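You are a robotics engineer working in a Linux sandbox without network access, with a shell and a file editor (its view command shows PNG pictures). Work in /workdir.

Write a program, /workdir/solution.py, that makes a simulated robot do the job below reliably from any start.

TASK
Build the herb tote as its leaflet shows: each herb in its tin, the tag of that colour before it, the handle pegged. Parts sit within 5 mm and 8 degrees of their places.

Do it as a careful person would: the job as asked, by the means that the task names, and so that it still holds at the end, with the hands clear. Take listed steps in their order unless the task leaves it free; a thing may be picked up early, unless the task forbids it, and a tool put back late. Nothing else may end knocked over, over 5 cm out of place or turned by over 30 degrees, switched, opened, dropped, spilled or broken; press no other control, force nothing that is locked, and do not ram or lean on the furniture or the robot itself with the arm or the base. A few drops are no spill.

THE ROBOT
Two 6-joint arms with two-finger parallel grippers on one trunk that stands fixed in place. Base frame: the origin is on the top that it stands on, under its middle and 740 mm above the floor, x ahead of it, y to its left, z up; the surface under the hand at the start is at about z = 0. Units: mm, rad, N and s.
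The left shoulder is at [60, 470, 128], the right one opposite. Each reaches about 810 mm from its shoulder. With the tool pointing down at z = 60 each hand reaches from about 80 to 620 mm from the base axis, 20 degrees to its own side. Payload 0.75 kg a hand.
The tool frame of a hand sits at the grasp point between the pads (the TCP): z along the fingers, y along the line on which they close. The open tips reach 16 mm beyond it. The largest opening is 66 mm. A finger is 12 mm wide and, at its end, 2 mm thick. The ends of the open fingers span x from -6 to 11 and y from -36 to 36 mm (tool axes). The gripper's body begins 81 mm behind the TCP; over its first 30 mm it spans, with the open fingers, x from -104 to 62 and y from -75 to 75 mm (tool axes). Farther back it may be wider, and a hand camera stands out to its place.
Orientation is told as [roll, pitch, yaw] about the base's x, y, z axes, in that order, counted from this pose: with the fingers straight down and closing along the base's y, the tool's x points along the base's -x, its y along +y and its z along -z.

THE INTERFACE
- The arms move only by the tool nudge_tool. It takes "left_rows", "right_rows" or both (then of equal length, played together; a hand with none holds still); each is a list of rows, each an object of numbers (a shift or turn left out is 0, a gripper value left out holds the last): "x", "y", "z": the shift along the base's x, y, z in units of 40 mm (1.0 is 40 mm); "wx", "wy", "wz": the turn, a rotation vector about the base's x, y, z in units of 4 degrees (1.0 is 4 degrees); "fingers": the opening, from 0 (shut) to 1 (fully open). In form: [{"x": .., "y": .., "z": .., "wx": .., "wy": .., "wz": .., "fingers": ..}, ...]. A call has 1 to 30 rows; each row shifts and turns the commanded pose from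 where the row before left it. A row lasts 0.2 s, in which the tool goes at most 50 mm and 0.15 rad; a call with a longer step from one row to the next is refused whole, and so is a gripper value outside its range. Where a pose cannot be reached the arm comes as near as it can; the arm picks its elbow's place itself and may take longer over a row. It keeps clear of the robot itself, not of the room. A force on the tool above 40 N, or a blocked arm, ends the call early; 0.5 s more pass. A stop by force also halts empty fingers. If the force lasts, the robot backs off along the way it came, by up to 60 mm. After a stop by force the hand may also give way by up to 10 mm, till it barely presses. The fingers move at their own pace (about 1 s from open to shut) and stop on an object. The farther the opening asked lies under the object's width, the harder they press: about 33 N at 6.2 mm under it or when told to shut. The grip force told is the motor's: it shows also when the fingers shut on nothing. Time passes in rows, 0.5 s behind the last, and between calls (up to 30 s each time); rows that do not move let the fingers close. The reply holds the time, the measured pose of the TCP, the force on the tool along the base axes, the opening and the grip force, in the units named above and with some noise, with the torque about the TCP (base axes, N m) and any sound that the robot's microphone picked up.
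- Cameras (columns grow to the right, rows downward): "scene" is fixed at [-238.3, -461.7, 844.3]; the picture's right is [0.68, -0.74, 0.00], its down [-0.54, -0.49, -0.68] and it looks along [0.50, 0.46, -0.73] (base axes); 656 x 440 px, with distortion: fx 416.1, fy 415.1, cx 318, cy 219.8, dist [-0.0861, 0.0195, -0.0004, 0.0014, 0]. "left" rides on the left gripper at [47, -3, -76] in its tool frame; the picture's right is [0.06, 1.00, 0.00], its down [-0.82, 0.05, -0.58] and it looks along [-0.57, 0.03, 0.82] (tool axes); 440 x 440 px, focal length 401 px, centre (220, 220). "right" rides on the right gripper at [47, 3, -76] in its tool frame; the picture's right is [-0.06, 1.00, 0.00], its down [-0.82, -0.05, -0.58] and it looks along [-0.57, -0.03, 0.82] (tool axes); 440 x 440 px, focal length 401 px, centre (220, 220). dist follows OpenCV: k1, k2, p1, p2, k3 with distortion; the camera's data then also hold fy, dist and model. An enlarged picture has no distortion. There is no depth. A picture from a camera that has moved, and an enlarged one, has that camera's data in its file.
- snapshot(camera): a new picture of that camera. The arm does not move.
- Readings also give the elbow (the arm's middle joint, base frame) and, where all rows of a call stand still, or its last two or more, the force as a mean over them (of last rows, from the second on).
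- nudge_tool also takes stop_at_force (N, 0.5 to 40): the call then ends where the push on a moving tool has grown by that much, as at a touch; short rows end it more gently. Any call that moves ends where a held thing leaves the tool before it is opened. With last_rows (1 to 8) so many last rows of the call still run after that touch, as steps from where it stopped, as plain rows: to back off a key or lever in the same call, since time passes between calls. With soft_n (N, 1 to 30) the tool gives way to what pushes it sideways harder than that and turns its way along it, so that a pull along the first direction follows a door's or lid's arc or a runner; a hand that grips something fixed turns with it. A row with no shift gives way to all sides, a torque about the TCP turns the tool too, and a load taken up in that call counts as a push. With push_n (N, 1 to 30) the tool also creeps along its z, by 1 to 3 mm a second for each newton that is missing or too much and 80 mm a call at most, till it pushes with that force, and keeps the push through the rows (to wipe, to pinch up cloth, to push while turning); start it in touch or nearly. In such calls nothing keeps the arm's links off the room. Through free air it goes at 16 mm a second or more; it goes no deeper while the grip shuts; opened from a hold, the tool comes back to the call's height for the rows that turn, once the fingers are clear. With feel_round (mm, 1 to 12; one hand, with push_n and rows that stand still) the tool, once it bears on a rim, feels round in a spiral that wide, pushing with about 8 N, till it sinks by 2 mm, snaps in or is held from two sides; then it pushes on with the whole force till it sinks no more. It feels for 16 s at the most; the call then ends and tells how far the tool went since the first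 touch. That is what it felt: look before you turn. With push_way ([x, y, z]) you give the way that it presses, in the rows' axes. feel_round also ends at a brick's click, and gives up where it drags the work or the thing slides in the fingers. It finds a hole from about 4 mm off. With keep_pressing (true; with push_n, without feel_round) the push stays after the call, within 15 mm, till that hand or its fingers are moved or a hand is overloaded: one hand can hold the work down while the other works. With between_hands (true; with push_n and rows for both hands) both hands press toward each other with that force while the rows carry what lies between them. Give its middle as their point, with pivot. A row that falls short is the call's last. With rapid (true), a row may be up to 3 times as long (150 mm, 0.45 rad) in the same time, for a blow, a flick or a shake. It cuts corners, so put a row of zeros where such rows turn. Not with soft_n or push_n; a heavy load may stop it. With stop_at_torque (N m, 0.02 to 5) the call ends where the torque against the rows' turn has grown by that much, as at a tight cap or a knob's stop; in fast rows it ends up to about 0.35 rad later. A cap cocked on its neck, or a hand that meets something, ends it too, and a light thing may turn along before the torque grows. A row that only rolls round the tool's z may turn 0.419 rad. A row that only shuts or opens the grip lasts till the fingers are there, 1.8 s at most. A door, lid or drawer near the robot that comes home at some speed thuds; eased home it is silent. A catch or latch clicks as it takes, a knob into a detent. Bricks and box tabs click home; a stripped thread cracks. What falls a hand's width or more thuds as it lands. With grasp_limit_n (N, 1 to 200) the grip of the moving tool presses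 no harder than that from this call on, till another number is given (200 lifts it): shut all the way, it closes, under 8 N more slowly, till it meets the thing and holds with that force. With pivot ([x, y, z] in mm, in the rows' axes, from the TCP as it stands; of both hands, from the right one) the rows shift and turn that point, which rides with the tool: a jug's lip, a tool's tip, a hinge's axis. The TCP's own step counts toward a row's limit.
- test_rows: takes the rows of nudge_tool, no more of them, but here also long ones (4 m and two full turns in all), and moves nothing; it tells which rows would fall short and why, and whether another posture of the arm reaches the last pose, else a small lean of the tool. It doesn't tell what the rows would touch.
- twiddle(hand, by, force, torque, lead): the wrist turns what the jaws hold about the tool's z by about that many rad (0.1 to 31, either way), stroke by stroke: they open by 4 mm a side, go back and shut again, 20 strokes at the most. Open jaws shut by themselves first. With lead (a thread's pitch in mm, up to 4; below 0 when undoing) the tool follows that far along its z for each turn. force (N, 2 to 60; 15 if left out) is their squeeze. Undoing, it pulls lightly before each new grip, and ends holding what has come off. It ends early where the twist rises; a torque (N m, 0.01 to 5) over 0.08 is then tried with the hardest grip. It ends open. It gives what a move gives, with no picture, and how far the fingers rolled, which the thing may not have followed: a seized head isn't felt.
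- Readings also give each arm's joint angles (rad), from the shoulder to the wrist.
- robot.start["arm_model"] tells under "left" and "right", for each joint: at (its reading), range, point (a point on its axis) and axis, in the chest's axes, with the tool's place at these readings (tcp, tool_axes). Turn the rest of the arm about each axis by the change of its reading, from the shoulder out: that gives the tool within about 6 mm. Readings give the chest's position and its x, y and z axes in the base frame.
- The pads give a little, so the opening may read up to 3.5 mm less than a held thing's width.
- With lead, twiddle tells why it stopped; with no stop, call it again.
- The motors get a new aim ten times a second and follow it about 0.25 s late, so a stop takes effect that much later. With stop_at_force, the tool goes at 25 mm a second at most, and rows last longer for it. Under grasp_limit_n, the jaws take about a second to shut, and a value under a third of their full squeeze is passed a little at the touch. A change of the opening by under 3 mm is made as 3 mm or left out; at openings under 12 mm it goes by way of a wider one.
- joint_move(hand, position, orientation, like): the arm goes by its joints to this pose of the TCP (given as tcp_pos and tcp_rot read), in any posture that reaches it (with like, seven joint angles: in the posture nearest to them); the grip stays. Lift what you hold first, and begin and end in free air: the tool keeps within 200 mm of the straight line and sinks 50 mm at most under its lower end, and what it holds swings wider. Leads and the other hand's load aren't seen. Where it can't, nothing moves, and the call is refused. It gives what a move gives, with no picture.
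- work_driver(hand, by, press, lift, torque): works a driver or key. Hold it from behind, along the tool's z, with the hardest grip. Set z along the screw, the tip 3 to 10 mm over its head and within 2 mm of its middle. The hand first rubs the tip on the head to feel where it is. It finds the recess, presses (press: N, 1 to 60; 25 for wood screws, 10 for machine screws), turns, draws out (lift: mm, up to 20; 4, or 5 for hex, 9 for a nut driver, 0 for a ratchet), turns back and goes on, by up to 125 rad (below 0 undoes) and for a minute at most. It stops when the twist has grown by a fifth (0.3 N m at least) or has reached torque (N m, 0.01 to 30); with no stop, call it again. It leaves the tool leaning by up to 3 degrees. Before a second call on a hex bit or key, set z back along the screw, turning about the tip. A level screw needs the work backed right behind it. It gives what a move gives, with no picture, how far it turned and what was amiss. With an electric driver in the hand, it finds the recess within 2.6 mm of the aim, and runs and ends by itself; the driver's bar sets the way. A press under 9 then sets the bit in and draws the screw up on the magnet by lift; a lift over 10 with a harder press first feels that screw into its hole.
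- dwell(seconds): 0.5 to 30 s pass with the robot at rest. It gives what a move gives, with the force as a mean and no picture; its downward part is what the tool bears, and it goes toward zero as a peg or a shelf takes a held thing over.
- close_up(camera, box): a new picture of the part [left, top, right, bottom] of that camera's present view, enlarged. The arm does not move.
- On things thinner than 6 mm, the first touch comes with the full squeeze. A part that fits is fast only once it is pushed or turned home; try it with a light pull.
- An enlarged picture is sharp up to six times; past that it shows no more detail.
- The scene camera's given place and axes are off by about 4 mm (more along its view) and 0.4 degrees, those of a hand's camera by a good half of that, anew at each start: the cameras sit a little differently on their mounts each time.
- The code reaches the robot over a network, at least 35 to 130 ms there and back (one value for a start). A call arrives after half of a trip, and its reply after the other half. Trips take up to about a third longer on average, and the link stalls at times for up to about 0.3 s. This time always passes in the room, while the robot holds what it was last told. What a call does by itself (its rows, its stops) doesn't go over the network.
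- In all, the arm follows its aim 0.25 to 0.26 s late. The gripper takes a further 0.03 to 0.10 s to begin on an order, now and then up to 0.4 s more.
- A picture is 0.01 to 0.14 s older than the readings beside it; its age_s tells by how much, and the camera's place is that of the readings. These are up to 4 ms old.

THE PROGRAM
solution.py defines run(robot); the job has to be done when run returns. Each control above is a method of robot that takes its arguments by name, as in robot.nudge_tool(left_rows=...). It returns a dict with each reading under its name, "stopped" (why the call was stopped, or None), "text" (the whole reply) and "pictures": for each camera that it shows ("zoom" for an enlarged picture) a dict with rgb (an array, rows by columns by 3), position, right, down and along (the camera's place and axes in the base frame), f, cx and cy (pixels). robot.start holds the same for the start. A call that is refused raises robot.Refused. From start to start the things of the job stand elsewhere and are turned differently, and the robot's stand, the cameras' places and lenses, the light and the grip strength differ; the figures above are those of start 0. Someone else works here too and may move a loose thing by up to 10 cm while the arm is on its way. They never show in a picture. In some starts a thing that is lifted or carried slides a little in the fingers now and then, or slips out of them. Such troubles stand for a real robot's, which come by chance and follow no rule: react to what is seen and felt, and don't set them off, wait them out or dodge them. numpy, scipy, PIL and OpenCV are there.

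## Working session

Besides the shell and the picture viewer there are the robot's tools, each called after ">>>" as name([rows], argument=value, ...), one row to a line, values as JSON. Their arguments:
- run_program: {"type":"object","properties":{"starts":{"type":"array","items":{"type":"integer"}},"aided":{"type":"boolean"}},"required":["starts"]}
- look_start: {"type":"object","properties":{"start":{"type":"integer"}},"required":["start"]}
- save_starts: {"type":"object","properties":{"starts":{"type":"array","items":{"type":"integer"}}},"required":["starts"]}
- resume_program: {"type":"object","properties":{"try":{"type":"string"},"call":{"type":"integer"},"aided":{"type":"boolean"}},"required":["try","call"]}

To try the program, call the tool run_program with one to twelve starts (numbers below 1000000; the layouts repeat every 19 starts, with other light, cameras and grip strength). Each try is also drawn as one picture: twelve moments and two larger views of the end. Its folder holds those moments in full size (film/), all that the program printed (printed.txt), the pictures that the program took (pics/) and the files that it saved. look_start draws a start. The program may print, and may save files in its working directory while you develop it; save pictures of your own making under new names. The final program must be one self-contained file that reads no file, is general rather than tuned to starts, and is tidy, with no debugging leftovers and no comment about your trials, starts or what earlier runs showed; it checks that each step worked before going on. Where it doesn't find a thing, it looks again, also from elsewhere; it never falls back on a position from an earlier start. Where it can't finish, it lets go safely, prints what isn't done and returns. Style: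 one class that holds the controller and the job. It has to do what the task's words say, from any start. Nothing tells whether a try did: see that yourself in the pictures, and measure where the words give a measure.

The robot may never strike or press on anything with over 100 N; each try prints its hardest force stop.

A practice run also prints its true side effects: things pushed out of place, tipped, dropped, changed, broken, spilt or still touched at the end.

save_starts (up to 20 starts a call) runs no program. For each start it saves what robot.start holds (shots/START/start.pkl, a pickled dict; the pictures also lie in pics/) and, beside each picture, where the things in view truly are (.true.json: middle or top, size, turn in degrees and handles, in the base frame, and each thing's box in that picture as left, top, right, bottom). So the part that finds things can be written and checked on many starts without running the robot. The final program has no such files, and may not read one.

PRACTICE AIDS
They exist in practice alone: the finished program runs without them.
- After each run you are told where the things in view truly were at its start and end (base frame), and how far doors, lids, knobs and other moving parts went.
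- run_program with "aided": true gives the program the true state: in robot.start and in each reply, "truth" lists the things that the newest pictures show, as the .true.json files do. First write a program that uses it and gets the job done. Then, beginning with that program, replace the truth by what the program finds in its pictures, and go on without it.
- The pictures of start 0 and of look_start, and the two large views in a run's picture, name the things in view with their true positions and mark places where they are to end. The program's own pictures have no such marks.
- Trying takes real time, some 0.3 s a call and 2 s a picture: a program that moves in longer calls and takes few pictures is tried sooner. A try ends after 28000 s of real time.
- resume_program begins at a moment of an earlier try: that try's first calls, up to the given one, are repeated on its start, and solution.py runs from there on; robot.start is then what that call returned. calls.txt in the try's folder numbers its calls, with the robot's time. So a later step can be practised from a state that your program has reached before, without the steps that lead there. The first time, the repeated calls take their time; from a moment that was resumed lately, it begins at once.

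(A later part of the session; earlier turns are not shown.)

```bash
cd /workdir; grep -B22 -A12 "TROUBLE slat" runs/035_start123/log.txt | cut -c1-240;  for s in 124 129; do echo == $s; grep -B12 -A8 "TROUBLE slat" runs/035_start$s/log.txt | cut -c1-240; done
```

```text
 993  116  < is_home True
 993  116  CHECKPOINT slat 1 993
 993  116  > locate slat 2
1002  117   fit#122 sllll [slat 2 s0.74 n838 d[-0.  -0.2 -0.3 -0.1 -0.2  0. ]]
1002  117  misfit slat 2 = 231.08 0.06 [-21.1 224.4 -50.9]
1002  119  plan slat 2 give 0 (18.5, ['left w8 k0.0 at[-64.   0.  32.] z[ 0.  0. -1.]'])
1002  119  > stopover slat 2
1002  129  plan slat 2 give 0 (29.3, ['left w8 k0.0 at[ 0.  0. 25.] z[ 0.  0. -1.]'])
1002  129  > pick slat 2 left 
1003  129   fingers left 24.0 -> 24.2 0.0
1008  129   settle left = 0.98
1009  129   fit#123 l [slat 2 s0.82 n97 d[-0.  -0.2  0.3 -0.  -0.   0. ]]
1011  129   settle left = 1.14
1012  129   fit#124 l [slat 2 s0.86 n67 d[ 0.   0.   0.1  0.   0.  -0. ]]
1015  129   settle left = 0.76
1018  129   advance short 0.6 err [ 1.4 -0.7  0.6  0.  -0.2  0.1] F [ 1.  -0.5  1.3] w 24.2
1020  129   settle left = 0.43
1021  129   fingers left 0.0 -> 7.1 25.0
1022  129   > inspect left
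1026  130    !! nudge_tool stopped in row 3 (left hand): the held thing left the tool; the commanded pose is now the measured one stopped in row 3 (left hand): the held thing left the tool; the commanded pose is now the measured one
1026  130    LOST slat 2 [446.1 197.5  64.6]
1027  130    fingers left 14.0 -> 13.9 0.0
1027  130  TROUBLE slat 2 it slipped out of the fingers
1027  130  > locate slat 2
1060  131   fit#125 sllllll [handle s0.68 n1624 d[ 0.4 -0.7  0.   0.1 -0.4  0.1]]
1060  132   fit#126 sllllll [rack s0.56 n1303 d[-1.5 -0.3 -0.   0.   0.6  0.3]]
1060  141   find slat 2 True [442.8 205.   21.4] up [ 0. -0.  1.]
1067  141   fit#127 slll [slat 2 s0.74 n847 d[-0.1 -0.  -0.7 -0.  -0.2 -0. ]]
1067  142  misfit slat 2 = 229.32 0.07 [-28.4 221.8 -51. ]
1067  143  plan slat 2 give 0 (18.5, ['left w8 k0.0 at[64.  0. 32.] z[ 0.  0. -1.]'])
1067  143  > stopover slat 2
1067  154  plan slat 2 give 0 (29.3, ['left w8 k0.0 at[-2.  0. 25.] z[-0.3  0.  -0.9]'])
1067  154  > pick slat 2 left 
1068  154   fingers left 24.0 -> 24.2 0.1
1070  154   settle left = 0.49
== 124
1039  117   settle right = 0.81
1040  117   fit#120 r [slat 2 s0.86 n146 d[-0.1 -0.1  0.3 -0.1  0.2 -0. ]]
1041  117   settle right = 0.94
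1042  117   fit#121 r [slat 2 s0.87 n147 d[ 0.2 -0.1  0.5 -0.   0.1 -0. ]]
1046  117   settle right = 1.60
1049  117   advance short 0.9 err [ 1.3  0.7  1.   0.3 -0.1  0.2] F [-0.1 -1.1  2.2] w 24.1
1051  117   settle right = 0.52
1052  117   fingers right 0.0 -> 7.0 23.9
1053  117   > inspect right
1058  117    fit#122 srl [slat 2 s0.68 n364 d[-1.1  3.2 -0.8  0.1 -0.9  0.2]]
1058  118    fit#123 srl [slat 2 s0.75 n372 d[-0.1  0.4 -0.3  0.  -0.   0. ]]
1058  118  > put slat 2 right
1058  118  TROUBLE slat 2 it sat badly in the fingers
1058  119  plan slat 2 give 0 (18.3, ['right w8 k0 at[62.  1. 35.] z[-0.2 -0.  -1. ]', 'left w8 k0 at[-3.  0. 34.] z[-0.5  0.   0.9]', 'right w34 k0 at[-72.   3.  17.] z[ 0.5 -0.9  0. ]'])
1058  119  > hand_over slat 2 left  [269.2  98.2 424.1]
1071  120   fit#124 srlll [slat 2 s0.70 n1093 d[ 2.8 -1.7  3.9 -0.1 -0.3  1.3]]
1072  121   fingers left 24.0 -> 24.1 0.0
1075  121   settle left = 1.13
1076  121   fit#125 l [slat 2 s0.72 n148 d[ 0.9 -8.3  4.1  0.6 -0.3 -0.9]]
1077  121   settle left = 0.62
1078  121   fit#126 l [slat 2 s0.76 n147 d[-0.  -1.7  0.7 -0.3 -0.2  0.7]]
== 129
 952   99   fingers left 24.0 -> 23.7 0.1
 957   99   settle left = 0.94
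 958   99   fit#112 l [slat 2 s0.82 n144 d[ 0.1  0.   0.7 -0.   0.2 -0.1]]
 959   99   settle left = 0.43
 960   99   fit#113 l [slat 2 s0.86 n103 d[-0.3  0.   0.5 -0.   0.2 -0. ]]
 963   99   settle left = 0.70
 966   99   advance short -1.7 err [ 0.1  0.5 -1.7  0.2  0.2 -0.1] F [ 0.2 -0.7  1.9] w 23.7
 969   99   settle left = 2.27
 970   99   fingers left 0.0 -> 7.0 22.3
 971   99   > inspect left
 976   99    fit#114 slr [slat 2 s0.72 n366 d[ 0.4  0.1 -1.3 -0.  -0.8 -0.1]]
 976  100  > put slat 2 left
 976  100  TROUBLE slat 2 it sat badly in the fingers
 976  101  plan slat 2 give 0 (13.4, ['left w8 k0 at[-64.   1.  30.] z[-0. -0. -1.]', 'right w34 k0 at[73. -3. 17.] z[-0.6  0.8  0. ]'])
 976  101  > hand_over slat 2 right  [ 253.3 -105.4  296.1]
 990  101   fit#115 slrrr [slat 2 s0.69 n1036 d[ 0.3 -0.2 -1.2  0.4  0.4 -0.2]]
 991  102   fingers right 50.0 -> 49.9 0.0
 994  102   settle right = 0.68
 995  102   fit#116 r [slat 2 s0.74 n79 d[ 0.6 -0.8 -0.4 -0.   0.2  0.5]]
 996  102   settle right = 0.68
 997  102   fit#117 r [slat 2 s0.79 n48 d[ 0.4 -0.2 -0.1  0.2  0.2  0.3]]
```

```bash
cd /workdir; cat src/00_head.py src/10_solids.py src/15_parts.py src/17_colours.py
```

```text
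"""Builds the herb tote with two arms, from camera pictures and joint readings.

Lengths are in mm and angles in rad. Poses are 4 x 4 matrices in the base frame.
"""
import functools
import itertools
from types import SimpleNamespace as Record

import cv2
import numpy as np
from scipy.ndimage import map_coordinates
from scipy.spatial import ConvexHull
from scipy.spatial.transform import Rotation

HANDS = ("left", "right")
OTHER = {"left": "right", "right": "left"}
SIDE = {"left": 1.0, "right": -1.0}
X, Y, Z = np.eye(3)

SHOULDER = {hand: np.array([60.0, 470.0 * SIDE[hand], 128.0]) for hand in HANDS}
UPPER_ARM, FOREARM, HAND_LENGTH = np.array([59.55, 0.0, 300.0]), 300.0, 199.8
JOINT_LOW = np.array([-2.6, -1.6, 0.42, -2.98, 0.16, -2.98])
JOINT_HIGH = np.array([2.6, 1.18, 2.85, 2.98, 2.15, 2.98])
FULL_OPENING, TIP, PADS = 66.0, 17.0, 11 * Z
SWING = np.array([400, 400, 320, 110, 200, 50])  # about how many mm a radian of each joint moves the hand

# A soft joint rests SAG * load behind its aim, give or take PLAY + PLAY_GAIN * |load|.
SAG = np.array([0.0, -2.6, -2.4, -11.0, -7.0, 0.0]) * 1e-3
PLAY = np.array([2.3, 3.8, 4.5, 2.8, 3.0, 2.8]) * 1e-3
PLAY_GAIN = np.array([0.0, 1.4, 0.4, 0.0, 0.0, 0.0]) * 1e-3

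REST = {hand: np.array([0.3 * SIDE[hand], -0.5, 1.6, 0.0, 1.7, 0.0]) for hand in HANDS}
# Where the left camera goes to survey its half of the table (x, y, z), and the spot that it faces (x, y).
SURVEY = np.array([(200, 560, 430, 480, 380), (230, 420, 430, 330, 650), (180, 330, 430, 430, 80),
                   (380, 100, 420, 380, 420), (330, 60, 430, 400, 20), (130, 60, 420, 140, 0),
                   (130, 220, 430, 130, 200), (300, 260, 450, 300, 260), (470, 300, 440, 600, 280),
                   (480, 470, 430, 620, 500), (420, 420, 450, 180, 340), (330, 480, 450, 330, 480),
                   (400, 660, 430, 470, 680), (170, 640, 430, 180, 640), (290, 230, 400, 70, 300)], float)
AIM_DOUBT = 0.002  # how far a camera's aim may still be off after calibration
SURE = 0.52  # the support by the edges in pictures that leaves no doubt of a pose
LEAFLET_ZONE, LEAFLET_FACING = np.array([590.0, 70.0, 130.0]), np.array([-0.866, 0.0, 0.5])


def require(condition, trouble):
    if not condition:
        raise RuntimeError(trouble)


def unit(v):
    return v / np.maximum(np.linalg.norm(v, axis=-1, keepdims=True), 1e-12)


def joined(records):
    return Record(**{key: np.concatenate([vars(record)[key] for record in records]) for key in vars(records[0])})


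def chosen_rows(record, rows):
    return Record(**{key: value[rows] for key, value in vars(record).items()})


def skew(v):
    x, y, z = np.moveaxis(np.asarray(v, float), -1, 0)
    zero = np.zeros_like(x)
    return np.stack([zero, -z, y, z, zero, -x, -y, x, zero], -1).reshape(x.shape + (3, 3))


def spin(vector):
    """The rotation matrices of rotation vectors."""
    angle = np.maximum(np.linalg.norm(vector, axis=-1), 1e-12)[..., None, None]
    cross = skew(vector) / angle
    return np.eye(3) + np.sin(angle) * cross + (1 - np.cos(angle)) * cross @ cross


def about(axis, angle):
    return spin(np.multiply.outer(angle, axis))


def spin_of(rotation):
    return Rotation.from_matrix(rotation).as_rotvec()


def pose(position=(0, 0, 0), rotation=np.eye(3)):
    position = np.asarray(position, float)
    result = np.zeros(np.broadcast_shapes(position.shape[:-1], rotation.shape[:-2]) + (4, 4))
    result[..., :3, :3], result[..., :3, 3], result[..., 3, 3] = rotation, position, 1
    return result


def inverse(frame):
    back = np.swapaxes(frame[..., :3, :3], -1, -2)
    return pose(-(back @ frame[..., :3, 3:])[..., 0], back)


def apply(frame, points):
    return points @ np.swapaxes(frame[..., :3, :3], -1, -2) + (
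        frame[:3, 3] if frame.ndim == 2 else frame[..., None, :3, 3])


def moved(frame, step):
    """A pose shifted by step[:3] and turned about its own origin by step[3:], in base axes."""
    return pose(frame[..., :3, 3] + step[..., :3], spin(step[..., 3:]) @ frame[..., :3, :3])


def step_between(start, end):
    turn = spin_of(end[..., :3, :3] @ np.swapaxes(start[..., :3, :3], -1, -2))
    return np.concatenate([end[..., :3, 3] - start[..., :3, 3], turn], -1)


# -------------------------------------------------------------------- solids

def box(x, y, z):
    return np.array(list(itertools.product(x, y, z)), float)


def ring(radius, z, sides=12):
    angle = np.arange(sides) * 2 * np.pi / sides
    return np.stack([radius * np.cos(angle), radius * np.sin(angle), np.full(sides, float(z))], 1)


def drum(radius, low, high, top=None):
    return np.vstack([ring(radius, low), ring(radius if top is None else top, high)])


def convex(points):
    """A convex solid: its corners, its planes (padded to one count) and the ends of its edges."""
    hull = ConvexHull(points)
    _, first, face = np.unique(hull.equations.round(2) + 0.0, axis=0, return_index=True, return_inverse=True)
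    ridges = [np.delete(hull.simplices[a], k) for a, beside in enumerate(hull.neighbors)
              for k, b in enumerate(beside) if a < b and face[a] != face[b]]
    return Record(corners=points[hull.vertices], planes=np.resize(hull.equations[first], (max(14, len(first)), 4)),
                  ridges=points[np.array(ridges)])


def dots_on(solids, spacing):
    """Points along the edges of solids."""
    dots = [np.linspace(a, b, int(np.linalg.norm(b - a) / spacing) + 2)
            for solid in solids for a, b in solid.ridges]
    return np.unique(np.vstack(dots).round(2), axis=0)


def balls_in(corners, cell):
    """Balls (x, y, z, radius) that fill a box."""
    low, size = corners.min(0), np.ptp(corners, axis=0)
    count = np.ceil(size / cell).astype(int)
    centres = low + (box(*map(range, count)) + 0.5) * size / count
    return np.c_[centres, np.full(len(centres), 0.43 * np.linalg.norm(size / count))]


def gather(placed):
    """Arrays for quick tests, from (owner, pose, solid) entries."""
    planes, low, high = [], [], []
    for _, frame, solid in placed:
        normals, corners = solid.planes[:, :3] @ frame[:3, :3].T, apply(frame, solid.corners)
        planes.append(np.c_[normals, solid.planes[:, 3] - normals @ frame[:3, 3]])
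        low.append(corners.min(0))
        high.append(corners.max(0))
    return Record(owners=[entry[0] for entry in placed], planes=np.array(planes, np.float32).reshape(-1, 14, 4),
                  low=np.reshape(low, (-1, 3)), high=np.reshape(high, (-1, 3)))


def gaps(world, points, radii, enough=25.0):
    """For each set of balls, its least distance from the solids of a world, up to `enough`."""
    result = np.full(points.shape[:-1], enough, np.float32)
    flat, least = np.ascontiguousarray(points.reshape(-1, 3).T, np.float32), result.reshape(-1)
    radii = np.broadcast_to(radii, result.shape).reshape(-1).astype(np.float32)
    low, high = flat - (radii + enough), flat + (radii + enough)
    for k in np.flatnonzero(((world.low < high.max(1)) & (world.high > low.min(1))).all(1)):
        near = np.flatnonzero(low[2] < world.high[k, 2])
        for axis in (1, 0):
            near = near[(low[axis, near] < world.high[k, axis]) & (high[axis, near] > world.low[k, axis])]
        if len(near):
            sides = np.maximum(world.planes[k, :, :3] @ flat[:, near] + world.planes[k, :, 3:], -99)
            outside = np.maximum(world.low[k, :, None] - flat[:, near], flat[:, near] - world.high[k, :, None])
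            bounds = np.linalg.norm(np.maximum(outside, 0), axis=0)
            distance = np.maximum(sides.max(0), np.where(bounds > 0, bounds, -99))
            least[near] = np.minimum(least[near], distance - radii[near])
    return result.min(-1)


def burial(world, eye, points, slack=0.0):
    """For each point: what share of its way to the eye lies behind the solids, shrunk by `slack`."""
    result = np.zeros(len(points), np.float32)
    rays = (eye - points).astype(np.float32)
    middle, radius = (world.low + world.high) / 2, np.linalg.norm(world.high - world.low, axis=1) / 2
    along = np.clip((middle - eye) @ unit(-rays).T, 0, np.linalg.norm(rays, axis=1))
    miss = ((middle - eye) ** 2).sum(1)[:, None] - 2 * along * ((middle - eye) @ unit(-rays).T) + along ** 2
    for k, close in enumerate(miss < radius[:, None] ** 2):
        near = np.flatnonzero(close)
        if len(near):
            normals = world.planes[k, :, :3]
            depth, rate = normals @ points[near].T + world.planes[k, :, 3:] + slack, normals @ rays[near].T
            cross = -depth / np.where(np.abs(rate) < 1e-6, 1e-6, rate)
            enter = np.where(rate <= -1e-6, cross, 0).max(0, initial=0)
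            leave = np.where(rate > -1e-6, cross, 1).min(0, initial=1)
            result[near] = np.maximum(result[near], leave * (enter < leave))
    return result


def hidden(world, eye, points, slack=0.0):
    return burial(world, eye, points, slack) > 0


# -------------------------------------------------------------------- the robot's shape

def finger_piece(*sections):
    """A stretch of the finger on the +y side of the shut gripper, from (z, x range, y range) cuts."""
    return convex(np.vstack([box(x, y, (z,)) for z, x, y in sections]))


FINGER_CUTS = ((TIP, (-1, 8), (0, 1.8)), (0, (-9, 13), (1.5, 9.5)), (-30, (-22, 20), (4, 24.5)),
               (-45, (-27, 28), (5.5, 28)), (-68, (-21, 21), (7.5, 28)))
FINGER = [finger_piece(a, b) for a, b in zip(FINGER_CUTS, FINGER_CUTS[1:])]
FINGER_DOTS = dots_on(FINGER, 7.0)
# Boxes of the arm: index of the link frame, corners, size of the balls that stand for the box.
ARM_BOXES = ((1, box((-22, 22), (-50, 50), (-25, 75)), 60), (1, box((-17, 17), (-22, 22), (75, 270)), 50),
             (1, box((-22, 85), (-50, 50), (265, 328)), 60), (2, box((-24, 24), (-52, 52), (-25, 80)), 55),
             (2, box((-20, 20), (-24, 24), (80, 215)), 48), (3, box((-26, 26), (-36, 36), (-90, 22)), 40),
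             (4, box((-30, 30), (-33, 33), (0, 75)), 40), (5, box((-40, 16), (-22, 22), (-132, -96)), 30),
             (5, box((-22, 22), (-75, 75), (-96, -68)), 22), (5, box((22, 63), (-12, 12), (-98, -72)), 21),
             (5, box((-112, -62), (-22, 22), (-135, -90)), 26), (5, box((-62, -40), (-16, 16), (-132, -112)), 32))
ARM_SOLIDS = [(link, convex(corners)) for link, corners, _ in ARM_BOXES]
ARM_BALLS = [(link, balls_in(corners, cell)) for link, corners, cell in ARM_BOXES]
HAND_BALLS = np.vstack([balls for link, balls in ARM_BALLS if link == 5])
FOOT = [convex(drum(106, 0, 22)), convex(drum(68, 22, 82)), convex(drum(60, 82, 150)),
        convex(box((-205, -60), (-48, 48), (0, 72)))]
# The robot itself keeps its hands this far from the feet of its arms and from its trunk.
KEEP_OUT = ([convex(drum(110, 0, 82) + SHOULDER[hand] * [1, 1, 0]) for hand in HANDS]
            + [convex(drum(56, 0, 50)), convex(drum(50, 50, 125))])
TRUNK = [convex(drum(47, 0, 50)), convex(drum(40, 50, 115)),
         convex(np.vstack([ring(27, 90), ring(28, 580) - 160 * X])), convex(box((-190, -60), (-60, 60), (580, 760)))]
TABLE = convex(box((-400, 900), (-1200, 1200), (-200, 0)))
UNSEEN = [convex(box((x, 900), (-1200, 1200), (0, z))) for x, z in ((-100, 175), (370, 285), (690, 1200))]
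OUTSKIRTS = [convex(box((200, 900), y, (0, 290))) for y in ((-1200, -640), (780, 1200))]
CLUTTER_HEIGHT = 75.0


# -------------------------------------------------------------------- the parts

def depth_in(solids, points):
    """How deep points lie in a set of solids; negative outside."""
    return -np.min([(points @ solid.planes[:, :3].T + solid.planes[:, 3]).max(-1) for solid in solids], axis=0)


def creases(solids, spacing, least):
    """Points and directions along those edges that remain when solids are joined; at least so many to an edge."""
    rows, turn = [], (np.arange(24) + 0.5) * np.pi / 12
    for a, b in np.concatenate([solid.ridges for solid in solids]):
        along, count = unit(b - a), max(least, round(np.linalg.norm(b - a) / spacing))
        across = unit(np.cross(along, np.eye(3)[np.abs(along).argmin()]))
        points = a + np.outer((np.arange(count) + 0.5) / count, b - a)
        inside = (depth_in(solids, points[:, None] + 0.5 * about(along, turn) @ across) > 0).mean(1)
        rows += [np.r_[point, along] for point in points[(np.abs(inside - 0.5) > 0.1) & (inside < 0.95)]]
    rows = np.array(rows)
    return rows[np.unique(rows[:, :3].round(), axis=0, return_index=True)[1]]


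def circle(radius, z, x=0.0, count=24):
    points = ring(radius, 0, count)
    return np.hstack([points + (x, 0, z), np.cross(Z, points) / radius])


def shape(colours, rests, pieces, circles=(), outline=(), spacing=6.0, least=1, block=False):
    """A part's model: convex solids, sharp edges, and the (z, radius) outline of a round one.

    Each of its rests is a rotation vector, a height above the table, and the level at which it shows best.
    """
    solids, corners = [convex(piece) for piece in pieces], np.vstack(pieces)
    middle, size = (corners.min(0) + corners.max(0)) / 2, np.ptp(corners, axis=0)
    edged = [convex(corners)] if block else solids
    core = middle + size * np.random.default_rng(0).uniform(-0.5, 0.5, (1500, 3))
    return Record(colours=colours.split(), rests=rests, solids=solids, corners=corners, middle=middle, size=size,
                  dots=dots_on(edged, 9.0), core=core[depth_in(solids, core) > 0][:150],
                  outline=np.reshape(outline, (-1, 2)), bulk=gather([(None, np.eye(4), solid) for solid in solids]),
                  edges=np.vstack(([] if len(outline) else [creases(edged, spacing, least)]) + list(circles)))


def corner_shift(model, one, other):
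    """How far, at most, a part's corners move from one pose to another."""
    return np.abs(apply(one, model.corners) - apply(other, model.corners)).max()


def both(piece, axis):
    return [piece, piece * (1 - 2 * axis)]


def slab(half, *corners):
    """A prism, 2 * half thick along x, from its (y, z) corners."""
    return np.array([(x, y, z) for x in (-half, half) for y, z in corners], float)


def web(x):
    """The holder's wood between two holes."""
    wedge = np.vstack([box((x - half, x + half), (y,), (0, 16)) for half, y in ((3.75, 9), (22, 28))])
    return [np.clip(piece, -131.5, 131.5) for piece in both(wedge, Y) + [box((x - 3.75, x + 3.75), (-9, 9), (0, 16))]]


def plug(colours, top, radius):
    """A herb: its root ball, and its leaves as an upright ellipsoid."""
    cuts = [(76 + (top - 76) * height, radius * width)
            for height, width in ((0, 0.8), (0.4, 1), (0.6, 1), (0.85, 0.75), (1, 0.3))]
    leaves = [drum(lower, low, high, upper) for (low, lower), (high, upper) in zip(cuts, cuts[1:])]
    return shape("soil " + colours, [(UPRIGHT, 0, 70)] + lying(Y, 22), [drum(19, 0, 76, 22)] + leaves,
                 [circle(19, 0)], np.linspace((5, 19.2), (70, 21.8), 14))


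def lying(axis, level):
    return [(side * np.pi / 2 * axis, 0, level) for side in (1, -1)]


def kind_of(name):
    return name.rstrip(" 12")


UPRIGHT, TAG_THICKNESS = 0 * Z, 3.0
SLOT_X, SLAT_Y, TIN_X, PEG_X = 151.5, 43.0, (-96.0, -32.0, 32.0, 96.0), 167.5
DECK, NOTCH_Z, HOLE_Z, HEAD_GAP = 14.0, 53.5, 193.25, 3.0
COLOURS, HERBS = ("blue", "pink", "yellow", "white"), ("basil", "sage", "chives", "parsley")
SHAPES = {
    "floor": shape("pine", [(UPRIGHT, 0, 30)],
                   [box((-158, 158), (-42, 42), (0, DECK))] + both(box((-170, 170), (42, 50), (0, 36)), Y)
                   + both(box((158, 170), (-42, 42), (0, 36)), X) + both(box((133, 145), (-42, 42), (DECK, 36)), X)),
    "holder": shape("brown", [(UPRIGHT, 0, 14)], both(box((-131.5, 131.5), (28, 41), (0, 16)), Y)
                    + [piece for x in range(-128, 129, 64) for piece in web(x)],
                    [circle(28.25, 16, x) for x in TIN_X], block=True),
    "board": shape("green", [(UPRIGHT, 5, 60)] + lying(Y, 10),
                   [box((-6, 6), (-41, 41), (0, 24)), box((-6, 6), (-56, 56), (24, NOTCH_Z)),
                    box((-6, 6), (-38.5, 38.5), (NOTCH_Z, 74)),
                    slab(6, (-34, 74), (34, 74), (21.2, 185), (-21.2, 185)),
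                    slab(6, (-21, 201.5), (21, 201.5), (21, 212), (13, 220), (-13, 220), (-21, 212))]
                   + both(box((-6, 6), (47.5, 56), (NOTCH_Z, 74)), Y) + both(box((-6, 6), (10, 21), (185, 201.5)), Y)),
    "slat": shape("pine", [(UPRIGHT, 5, 34)] + lying(X, 7),
                  [box((-172, 172), (-4, 4), (12, 34)), box((-145, 145), (-4, 4), (0, 12))]
                  + both(box((159, 172), (-4, 4), (0, 12)), X), least=4),
    "handle": shape("brown", [(UPRIGHT, 19, 31), (UPRIGHT, 0, 12), (np.pi / 2 * X, 0, 16)],
                    [box((-184, 184), (-9, 9), (-7, 7))],
                    [circle(4.4, z, x, 20) for x in (-PEG_X, PEG_X) for z in (-7, 7)], least=11),
    "peg": shape("red", [(UPRIGHT, 0, 30), (np.pi * X, 0, 14)] + lying(1.1 * Y, 7),
                 [drum(3.45, 0, 22), drum(7, 22, 37), drum(7, 37, 40, 5)],
                 [circle(1.8, 0, count=6), circle(6.9, 22, count=16), circle(5, 40, count=16)],
                 [(z, 3.45) for z in range(5, 21, 2)] + [(z, 7) for z in range(23, 37, 2)]),
    "stand": shape("brown pine", [(UPRIGHT, 0, 24)], [box((-100, 100), (-52, 52), (0, 26))]),
    "rail": shape("brown", [(UPRIGHT, 0, 6)],
                  [box((-125, 125), (-20, 20), (0, 7)), box((-125, 125), (-4, 4), (7, 33))]),
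    "rack": shape("brown", [(UPRIGHT, 0, 6)],
                  [box((-100, 100), (-56, 56), (0, 5))] + both(box((85, 100), (-56, 56), (5, 19)), X)),
    "basil": plug("basil", 126, 23.5), "sage": plug("sage", 132, 23),
    "chives": plug("chives blossom rose", 148, 21.5), "parsley": plug("parsley", 124, 24.5)}
for colour in COLOURS:
    shades = colour + {"blue": " sky", "pink": " rose", "yellow": " lemon", "white": " snow"}[colour]
    SHAPES[colour + " tin"] = shape(shades, [(UPRIGHT, 0, 14), (np.pi / 2 * Y, 0, 30)], [drum(26.5, 0, 80)],
                                    [circle(26, 0), circle(26.3, 77.3), circle(25.3, 80)],
                                    [(z, 26) for z in range(6, 76, 5)])
    SHAPES[colour + " tag"] = shape(shades, [(-2.3 * X, 0, 18)],
                                    [box((-22, 22), (-TAG_THICKNESS, 0), (-19, 19)),
                                     box((-12, 12), (0, 13), (1.8, 4.8)), box((-12, 12), (10.5, 13), (-11, 1.8))],
                                    spacing=3.0)


# -------------------------------------------------------------------- the colours

# Logarithms of brightness against the table, of red over green and of blue over green; then their spreads:
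# of the brightness, of the colour's strength, of its hue.
PALETTE = {"table": (-0.05, 0.055, -0.06, 0.23, 0.045, 0.028), "black": (-1.0, -0.02, 0.03, 0.5, 0.07, 0.07),
           "white": (0.65, 0.015, -0.03, 0.25, 0.04, 0.03), "pine": (0.25, 0.21, -0.32, 0.4, 0.08, 0.028),
           "brown": (-0.05, 0.31, -0.34, 0.4, 0.09, 0.028), "green": (0.25, -0.16, -0.2, 0.4, 0.06, 0.04),
           "red": (-0.2, 0.98, -0.08, 0.35, 0.22, 0.07), "blue": (0.2, -0.31, 0.3, 0.45, 0.11, 0.06),
           "pink": (0.3, 0.43, 0.19, 0.45, 0.13, 0.05), "yellow": (0.2, 0.13, -0.92, 0.45, 0.22, 0.06),
           "soil": (-1.0, 0.16, -0.15, 0.28, 0.07, 0.05), "basil": (-0.65, -0.57, -1.2, 0.4, 0.22, 0.08),
           "sage": (-0.85, 0.18, 0.37, 0.4, 0.11, 0.06), "chives": (-0.55, -0.42, -0.62, 0.4, 0.17, 0.06),
           "blossom": (0.15, 0.3, 0.28, 0.4, 0.1, 0.04), "parsley": (-1.25, -0.62, -0.74, 0.35, 0.22, 0.1),
           "lemon": (0.8, -0.02, -0.42, 0.22, 0.17, 0.04), "rose": (0.75, 0.17, 0.145, 0.3, 0.07, 0.04),
           "sky": (0.75, -0.17, 0.17, 0.25, 0.07, 0.05), "snow": (0.95, -0.06, 0.06, 0.2, 0.035, 0.03)}
PAPER, GLARE = 230.0, 1.0  # the level of white, and the brightness above which hue alone counts
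WOODS = ("pine", "brown")
CELL, VOXEL, LIGHT_CELL = 2.5, 4.0, 20.0
TABLE_LOW, TABLE_HIGH = np.array([-40.0, -620.0]), np.array([720.0, 760.0])
PARKING = ((40, -470), (540, 470))  # the table is sure to reach from one arm's foot to the other's
```

```bash
cd /workdir; cat src/18_grasps.py src/19_places.py src/20_arm.py
```

```text
# -------------------------------------------------------------------- the ways to hold a part

def pinch(points, axis, width, bite, cost=0.0, round_one=False):
    """Tool poses, in a part's frame, that close along an axis on these points, the tips `bite` beyond them."""
    side = np.cross(axis, Z if axis[2] == 0 else X)
    angles = np.radians(np.arange(0, 360, 15 if round_one else 10))
    turns = about(axis, angles) @ np.c_[side, axis, np.cross(side, axis)]
    turns = about(Z, angles)[:, None] @ turns if round_one else [turns, turns * [-1, -1, 1]]
    tools = np.vstack([pose(point, np.reshape(turns, (-1, 3, 3))) @ pose((-2.5, 0, bite - TIP)) for point in points])
    return Record(tool=tools, width=np.full(len(tools), float(width)), cost=np.full(len(tools), cost))


def skewed(frame, skew):
    """A part's pose, rolled about its length and raised enough for the lower finger to stay off the table."""
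    return pose(16 * abs(skew) * Z) @ frame @ pose(rotation=about(X, skew))


def hand_balls(opening, load=None):
    """The gripper, and the dots of what it carries, as balls in the tool's frame."""
    fingers = FINGER_DOTS + opening / 2 * Y
    dots = np.vstack([fingers, fingers * [1, -1, 1]] + ([] if load is None else [load]))
    return np.vstack([np.c_[dots, np.zeros(len(dots))], HAND_BALLS + [0, 0, 0, 2]])


def hand_solids(tool, opening):
    fingers = [tool @ pose(side * min(opening, FULL_OPENING) / 2 * Y, np.diag([1, side, 1])) for side in (1, -1)]
    return ([(None, tool, solid) for link, solid in ARM_SOLIDS if link == 5]
            + [(None, finger, solid) for finger in fingers for solid in FINGER])


def hand_gaps(world, tools, openings, enough=12.0):
    """The least distance of the gripper from a world, for each tool pose with its opening."""
    result = np.zeros(len(tools))
    for opening in np.unique(openings):
        balls, chosen = hand_balls(min(opening, FULL_OPENING)), openings == opening
        result[chosen] = gaps(world, apply(tools[chosen], balls[:, :3]), balls[:, 3], enough)
    return result


@functools.cache
def grasps_of(kind):
    """All grasps of a part that the gripper can take without touching it elsewhere.

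    On their way the fingers have to clear a span, over a depth: more than the width where leaves are in between.
    """
    grasps = joined(PINCHES[kind.split()[-1]])
    grasps.span = np.maximum(grasps.width, 50.0 * (kind in HERBS))
    grasps.depth = np.full(len(grasps.width), 50.0 * (kind in HERBS))
    for back, wider, least in ((0, 1, -1), (0, 10, 1.5), (3, 10, 1.5), (8, 10, 1.5), (20, 10, 1.5), (STANDOFF, 66, 4)):
        gap = hand_gaps(SHAPES[kind].bulk, grasps.tool @ pose(-back * Z), grasps.span + wider, 5)
        grasps = chosen_rows(grasps, gap > least)
    return grasps


STANDOFF, RETREAT, LIFT, HOVER, SAGGING = 55.0, 45.0, 40.0, 14.0, 14.0
PLAYS, RELEASE = (16.0, 8.0), 6.0  # how much wider than a part the fingers open to take it, and to let it go
LEAVES_GIVE, GRAZE = 4.0, 3.0  # how far a potted herb yields to a hand that brushes it, and anything to a bold one
SKEW = 0.2  # the handle rolls into line with fingers that come at it so much askew
HANDOVER, SETBACK, STOPOVER, LONG_LEVER = 4.0, 5.0, 10.0, 15.0  # costs, against those of postures and narrow gaps
PINCHES = {
    "holder": [pinch([8 * Z], X, 8.8, 5), pinch([(x, 0, 8) for x in (-64, 64)], X, 8.8, 5, 3)],
    "board": [pinch([211 * Z], X, 12, 7, 0.5), pinch([165 * Z], X, 12, 12), pinch([120 * Z], X, 12, 8, 0.5),
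              pinch([202 * Z], Y, 42, 9, 1), pinch([202 * Z], Y, 42, 3.5, 4), pinch([160 * Z], Y, 48.2, 3.5, 4),
              pinch([120 * Z], Y, 57.4, 3.5, 4), pinch([12 * Z, (0, -46, 38), (0, 46, 38)], X, 12, 7, 4)],
    "tin": [pinch([68 * Z, 50 * Z], Y, 52, 9, round_one=True), pinch([25 * Z], Y, 52, 9, 1, True)],
    "slat": [pinch([(x, 0, 30)], Y, 8, bite, abs(x) / 20 + (11 - bite) / 2.2)
             for x in (-64, -8, 0, 8, 64) for bite in (4, 7, 11)]
            + [pinch([(x, 0, 17)], Z, 34, 2, 4 + abs(x) / 50) for x in (-165, -120, -70, 0, 70, 120, 165)]
            + [pinch([(x, 0, 4) for x in (-120, 0, 120)] + [(x, 0, 27) for x in (-166, -120, 120, 166)], Y, 8, 7, 7)],
    "handle": [pinch([(x, 0, 0)], axis, width, 6 - (abs(x) > 100), abs(x) / 30)
               for x in (-176, -125, -70, -35, 0, 35, 70, 125, 176) for axis, width in ((Y, 18), (Z, 14))],
    "peg": [pinch([33 * Z], Y, 14, 6, round_one=True), pinch([34.5 * Z], Y, 14, 4, 1, True),
            pinch([26 * Z], Y, 14, 5, 1, True), pinch([12 * Z], Y, 6.9, 5, 2, True),
            pinch([30 * Z], Y, 14, 2.5, 6, True)],
    "tag": [pinch([(0, -1.5, z) for z in (-12, 0, 12)], X, 44, 6),
            pinch([(0, -1.5, 13.5), (0, -1.5, -14)], Y, 3, 4.5, 1),
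            pinch([(x, -1.5, z) for x in (-17, 17) for z in (-8, 11)], Y, 3, 4, 2),
            pinch([(x, -1.5, 0) for x in (-13, 0, 13)], Z, 38, 6, 0.5), pinch([(0, 11, -2)], X, 24, 5, 1)]}
PINCHES.update(dict.fromkeys(HERBS, [pinch([67 * Z], Y, 43.5, 7, round_one=True), pinch([56 * Z], Y, 43, 8, 0.5, True),
                                     pinch([28 * Z], Y, 41, 8, 1, True)]))
GRIP = {"tin": 20, **dict.fromkeys(HERBS, 13)}  # the squeeze in N for what is soft


# -------------------------------------------------------------------- the leaflet

def stage(spots, mouths, end, hover, back=Z, start=np.eye(4), board=None):
    """A straight push, against the direction `back`, of a part whose spots have to fit into openings.

    Distances count from the pose `start`: the part waits at `hover`, meets an opening at each mouth and stops at `end`.
    An opening in an end board gives way, as that board can lean.
    """
    return Record(spots=np.array(spots, float), mouths=mouths, end=end, hover=hover, back=back, start=start,
                  board=board)


def way_in(stages, cost=0.0):
    moves = [each.start @ pose(distance * each.back) for each in stages
             for distance in (each.hover, each.mouths[0], (each.mouths[0] + each.end) / 2, each.end)]
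    return Record(stages=stages, moves=np.array([pose(35 * Z) @ moves[0]] + moves), cost=cost)


def lowering(spots, mouths, drops):
    """The ways of a part that goes straight down and may be let go at any of these heights."""
    return [way_in([stage(spots, mouths, drop, mouths[0] + HOVER)], 0.15 * (drop - drops[0])) for drop in drops]


def threading(end):
    """The handle goes slanted over one board into the other's hole, is levelled, and is drawn back into the first."""
    hole = pose((end * SLOT_X, 0, 1.25))
    slanted = hole @ pose(rotation=about(Y, end * SLANT)) @ pose(-end * SLOT_X * X)
    return way_in([stage([end * 182 * X], (38.5,), -50, 50, -end * X, slanted, BOARDS[end > 0]),
                   stage([-end * 182 * X, end * 100 * X], (38.5,), 0, 50, end * X, pose(1.25 * Z), BOARDS[end < 0])])


def fitting(base, at, play, turns, ways, feature=(0, 0, 0)):
    """Where a part belongs: at a spot of its base, or midway between the same feature of two bases.

    It has so much play there, and looks the same after any of the turns.
    """
    return Record(base=base, at=np.array(at, float), play=play, turns=pose(rotation=turns), ways=ways,
                  feature=np.array(feature, float))


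SLANT, STROKES = 0.125, (9, -9, 8, -7, 4, -2, 0)  # how the handle is tilted to thread it, and worked to centre it
LEDGES = (0, 12, 20.5)  # the heights above its seat at which an end of a slat can come to rest
PEG_HOLES = np.outer((-PEG_X, PEG_X), X)
ONE_WAY, TWO_WAYS, ANY_WAY = (about(Z, np.arange(count) * 2 * np.pi / count) for count in (1, 2, 24))
BOARDS, SLATS, PEGS = ((kind + " 1", kind + " 2") for kind in ("board", "slat", "peg"))
TINS, TAGS = (tuple(colour + kind for colour in COLOURS) for kind in (" tin", " tag"))
STEPS = (("holder",), BOARDS, TINS, HERBS, SLATS, TAGS, ("handle", PEGS[0], "handle", PEGS[1]))
PLACES = {"holder": fitting(("floor",), DECK * Z, 1, TWO_WAYS,
                            lowering(box((-120, 120), (-41, 41), (0,)), (22,), (0, 3)))}
for name, x in zip(BOARDS, (-SLOT_X, SLOT_X)):
    PLACES[name] = fitting(("floor",), (x, 0, DECK), 0.5, TWO_WAYS, lowering([-25 * Y, 25 * Y], (22,), (0,)))
for name, x in zip(TINS, TIN_X):
    PLACES[name] = fitting(("holder",), x * X, 1.5, ANY_WAY, lowering([0 * Z], (16,), (0, 6)))
for name, tin in zip(HERBS, TINS):
    PLACES[name] = fitting((tin,), 4 * Z, 1.5, ANY_WAY, lowering([0 * Z], (76,), (20, 26, 34, 44)))
for name, y in zip(SLATS, (SLAT_Y, -SLAT_Y)):
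    PLACES[name] = fitting(BOARDS, -12 * Z, 0.5, TWO_WAYS,
                           lowering([(x, 0, 8) for x in (-SLOT_X, SLOT_X)], (32.5, 20.5), (0, 8, 14)), (0, y, NOTCH_Z))
for name, x in zip(TAGS, TIN_X):
    PLACES[name] = fitting(("slat 2",), (x, -5.4, 33.4), 1.2, ONE_WAY, lowering([(0, 5, -10)], (19.8, 11.8), (0, 4)))
PLACES["handle"] = fitting(BOARDS, -1.25 * Z, 0.8, np.vstack([TWO_WAYS, TWO_WAYS @ about(X, np.pi)]),
                           [threading(-1), threading(1)], HOLE_Z * Z)
for name, x in zip(PEGS, (-PEG_X, PEG_X)):
    PLACES[name] = fitting(("handle",), (x, 0, -15), 0.6, ANY_WAY, lowering([0 * Z], (22,), (0, 5, 10, 14)))
SEARCH_ORDER = BOARDS + SLATS + ("holder", "handle", "stand", "rack", "rail") + TINS + HERBS + TAGS + PEGS
class ToteBuilder:
    """The controller and the job."""

    def __init__(self, robot):
        self.robot, self.mishaps = robot, (RuntimeError, ValueError, LookupError, robot.Refused)
        self.random = np.random.default_rng(0)
        self.offset = {hand: np.zeros(6) for hand in HANDS}
        self.shift = {hand: np.zeros(3) for hand in HANDS}
        self.shoulder = dict(SHOULDER)
        self.told, self.read, self.width, self.aim = {}, {}, {}, {}
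        self.take_readings(robot.start)
        self.way = {hand: np.zeros(6) for hand in HANDS}
        for hand in HANDS:
            self.aim[hand] = self.read[hand] + self.lead(hand, self.read[hand], np.zeros(6))
        self.parts, self.held, self.fallen, self.troubles, self.room, self.built = {}, {}, {}, {}, [], []
        self.setbacks = {hand: [] for hand in HANDS}
        self.bold = False
        self.given_mount = {"scene": np.eye(4)}
        for hand in HANDS:
            self.given_mount[hand] = inverse(self.tool(hand)) @ self.given_pose(robot.start["pictures"][hand])
        self.mount = dict(self.given_mount)
        self.lens = {camera: robot.start["pictures"][camera] for camera in self.mount}

    # ---------------------------------------------------------------- kinematics

    def links(self, hand, q):
        """The frames of turret, upper arm, forearm, wrist fork, wrist and tool."""
        shifts = (self.shoulder[hand], 0 * Z, UPPER_ARM, FOREARM * Z, 0 * Z, HAND_LENGTH * Z)
        frames = []
        for index, (shift, axis) in enumerate(zip(shifts, (Z, Y, Y, Z, Y, Z))):
            joint = pose(shift, about(axis, q[..., index]))
            frames.append(frames[-1] @ joint if frames else joint)
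        return frames

    def tool(self, hand, q=None):
        return self.links(hand, self.joints(hand) if q is None else q)[-1]

    def motors(self, hand, told):
        return self.solve(hand, pose(self.shift[hand] + self.shoulder[hand] - SHOULDER[hand]) @ told)

    def joints(self, hand):
        return self.read[hand] + self.offset[hand]

    def solve(self, hand, tool):
        """The joint angles for tool poses; a pose beyond reach gives a stretched arm."""
        wrist = tool[..., :3, 3] - HAND_LENGTH * tool[..., :3, 2] - self.shoulder[hand]
        upper, crook = np.linalg.norm(UPPER_ARM), np.arctan2(UPPER_ARM[0], UPPER_ARM[2])
        cosine = ((wrist ** 2).sum(-1) - upper ** 2 - FOREARM ** 2) / (2 * upper * FOREARM)
        bend = np.arccos(np.clip(cosine, -1, 1))
        turret = np.arctan2(wrist[..., 1], wrist[..., 0])
        lean = np.arctan2(np.hypot(wrist[..., 0], wrist[..., 1]), wrist[..., 2])
        lean = lean - np.arctan2(FOREARM * np.sin(bend), upper + FOREARM * np.cos(bend))
        rest = about(Y, -lean - bend) @ about(Z, -turret) @ tool[..., :3, :3]
        return np.stack([turret, lean - crook, bend + crook,
                         np.arctan2(rest[..., 1, 2], rest[..., 0, 2]),
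                         np.arccos(np.clip(rest[..., 2, 2], -1, 1)),
                         np.arctan2(rest[..., 2, 1], -rest[..., 2, 0])], -1)

    def leeway(self, hand, q):
        """How far the joints are from their nearest limit, or the wrist from the turret's axis; negative beyond it."""
        read, lean = q - self.offset[hand], q[..., 1]
        outreach = UPPER_ARM[0] * np.cos(lean) + UPPER_ARM[2] * np.sin(lean) + FOREARM * np.sin(lean + q[..., 2])
        return np.minimum(np.minimum(read - JOINT_LOW, JOINT_HIGH - read).min(-1), (outreach - 80) / 400)

    def jacobian(self, hand, q, point):
        frames = self.links(hand, q)
        axes = np.array([frame[:3, k] for frame, k in zip(frames, (2, 1, 1, 2, 1, 2))])
        origins = np.array([frame[:3, 3] for frame in frames])
        return np.hstack([np.cross(axes, point - origins), axes]).T

    def lead(self, hand, q, way):
        """By how much the aim has to lead the joints while they move that way."""
        frames = self.links(hand, q)
        elbow, wrist, tool = frames[2][..., :3, 3], frames[3][..., :3, 3], frames[5]
        masses = ((0.8, 0.3 * SHOULDER[hand] + 0.7 * elbow, 1), (0.32, 0.67 * elbow + 0.33 * wrist, 2),
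                  (0.41, 0.2 * elbow + 0.8 * wrist, 3),
                  (0.9, wrist + 85 * tool[..., :3, 2] - 12 * tool[..., :3, 0], 5))
        load = np.zeros(q.shape)
        for joint, (frame, k) in enumerate(zip(frames, (2, 1, 1, 2, 1, 2))):
            moment = sum(mass * (at - frame[..., :3, 3]) for mass, at, last in masses if last >= joint)
            load[..., joint] = 9.81e-3 * (moment[..., 0] * frame[..., 1, k] - moment[..., 1] * frame[..., 0, k])
        return SAG * load + way * (PLAY + PLAY_GAIN * np.abs(load))

    # ---------------------------------------------------------------- motion

    def call(self, name, **arguments):
        reply = getattr(self.robot, name)(**arguments)
        if "left_tcp_pos" in reply:
            self.take_readings(reply)
        return reply

    def take_readings(self, reply):
        for hand in HANDS:
            turn = Rotation.from_euler("xyz", reply[hand + "_tcp_rot"]).as_matrix() @ np.diag([-1, 1, -1])
            self.told[hand] = pose(reply[hand + "_tcp_pos"], turn)
            self.read[hand] = self.motors(hand, self.told[hand])
            self.width[hand] = reply[hand + "_gripper_width"]

    def send(self, hand, aims):
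        """Plays a list of joint aims as rows. Tells whether all of them ran."""
        start = self.aim[hand]
        chain = [start]
        for aim in aims:
            step = step_between(*self.tool(hand, np.array([chain[-1], aim])))
            count = int(max(np.linalg.norm(step[:3]) / 46, np.linalg.norm(step[3:]) / 0.14)) + 1
            chain += list(np.linspace(chain[-1], aim, count + 1)[1:])
        tools = self.tool(hand, np.array(chain))
        steps = step_between(tools[:-1], tools[1:]) / np.repeat([40, np.radians(4)], 3)
        rows = [dict(zip(("x", "y", "z", "wx", "wy", "wz"), step.tolist())) for step in steps]
        for first in range(0, len(rows), 30):
            reply = self.call("nudge_tool", **{hand + "_rows": rows[first:first + 30]})
            if reply["stopped"] or "reach" in reply["text"]:
                self.aim[hand] = self.read[hand].copy()
                return False
        self.aim[hand] = chain[-1]
        return True

    def follow(self, hand, path, pace=36.0, learn=0.6):
        """Moves along joint waypoints, at most `pace` mm a row, making up for sag and friction."""
        points = np.vstack([self.joints(hand), path])
        steps = np.diff(points, axis=0)
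        lengths = np.abs(steps) @ SWING
        lengths = np.maximum(lengths, 260 * np.abs(steps).max(1)) / pace
        marks = np.r_[0, np.cumsum(lengths + 1e-9)]
        count = int(np.ceil(marks[-1] * 1.2))
        share = np.arange(1, count + 1) / count
        along = marks[-1] * (share - 0.06 * np.sin(2 * np.pi * share))
        wanted = np.stack([np.interp(along, marks, points[:, j]) for j in range(6)], 1) - self.offset[hand]
        leads = [self.lead(hand, wanted, way) for way in (-1, 1)]
        at, aim, way, driven, aims = self.read[hand], self.aim[hand], self.way[hand], np.zeros(6, bool), []
        for q, down, up in zip(wanted, *leads):
            moving = np.abs(q - at) > 1.5e-4
            way, at = np.where(moving, np.sign(q - at), way), np.where(moving, q, at)
            aim, driven = np.where(moving, q + np.where(way > 0, up, down), aim), driven | moving
            aims.append(aim)
        if not self.send(hand, aims + aims[-1:]):
            for holder in list(self.held):
                self.check_hold(holder)
            return False
        self.way[hand] = way
        now = self.read[hand]
        self.aim[hand] = aim + learn * driven * (now + self.lead(hand, now, way) - aim)
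        return True

    def settle(self, hand, goal, points, within=0.6, tries=6, loose=0 * Z):
        """Brings points of the tool to where they are at a goal pose, moving only joints worth their friction."""
        point, squash = apply(goal, points.mean(0)), np.eye(3) - 0.85 * np.outer(loose, loose)
        levers = np.vstack([squash @ np.c_[np.eye(3), -skew(arm)] for arm in apply(goal, points) - point])
        weight = np.linalg.cholesky(levers.T @ levers / len(points) + np.diag(np.repeat([0, 200], 3))).T
        for attempt in range(tries + 1):
            q = self.joints(hand)
            error = weight @ step_between(self.tool(hand) @ pose(points.mean(0)), goal @ pose(points.mean(0)))
            if np.linalg.norm(error) < within or attempt == tries or (attempt > 1 and np.linalg.norm(error) > 5):
                break
            jacobian = weight @ self.jacobian(hand, q, point)
            reach = np.linalg.norm(jacobian, axis=0)
            best, change = error @ error, None
            for chosen in map(np.array, itertools.product((False, True), repeat=6)):
                used = jacobian * chosen
                step = np.linalg.solve(used.T @ used + np.eye(6), used.T @ error)
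                doubt = chosen * reach * np.where(step * self.way[hand] > 0, 1.0e-3, 1.4e-3)
                cost = np.sum((used @ step - error) ** 2) + doubt @ doubt
                if cost < best - 1e-9:
                    best, change = cost, step
            if change is None or not self.follow(hand, [q + change]):
                break
        return np.linalg.norm(error)

    def line(self, hand, start, end, spacing=8.0):
        """Joint waypoints along the straight way between two tool poses."""
        step = step_between(start, end)
        count = int(max(np.linalg.norm(step[:3]), 150 * np.linalg.norm(step[3:])) / spacing) + 1
        return self.solve(hand, moved(start, np.arange(1, count + 1)[:, None] / count * step))

    def glide(self, hand, goal, pace=14.0, learn=0.6):
        """Goes straight to a tool pose. The other hand makes way if it is empty."""
        path, other = self.line(hand, self.tool(hand), goal), gather(self.arm_solids(OTHER[hand]))
        if self.clearance(hand, path, other, hand_balls(self.width[hand], self.load(hand))).min() < 14:
            self.rest(OTHER[hand])
        return self.follow(hand, path, pace, learn)

    def set_fingers(self, hand, opening, squeeze=200):
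        """Opens or shuts a hand; with that many newtons at most."""
        if abs(min(opening, FULL_OPENING) - self.width[hand]) > 2:
            rows = [{"fingers": float(min(opening / FULL_OPENING, 1))}, {}, {}]
            self.call("nudge_tool", **{hand + "_rows": rows}, grasp_limit_n=squeeze)

    def relax(self, hand):
        """Takes the strain out of the joints, so that the arm neither presses nor springs away."""
        self.send(hand, [self.read[hand] + self.lead(hand, self.read[hand], np.zeros(6))] * 2)
```

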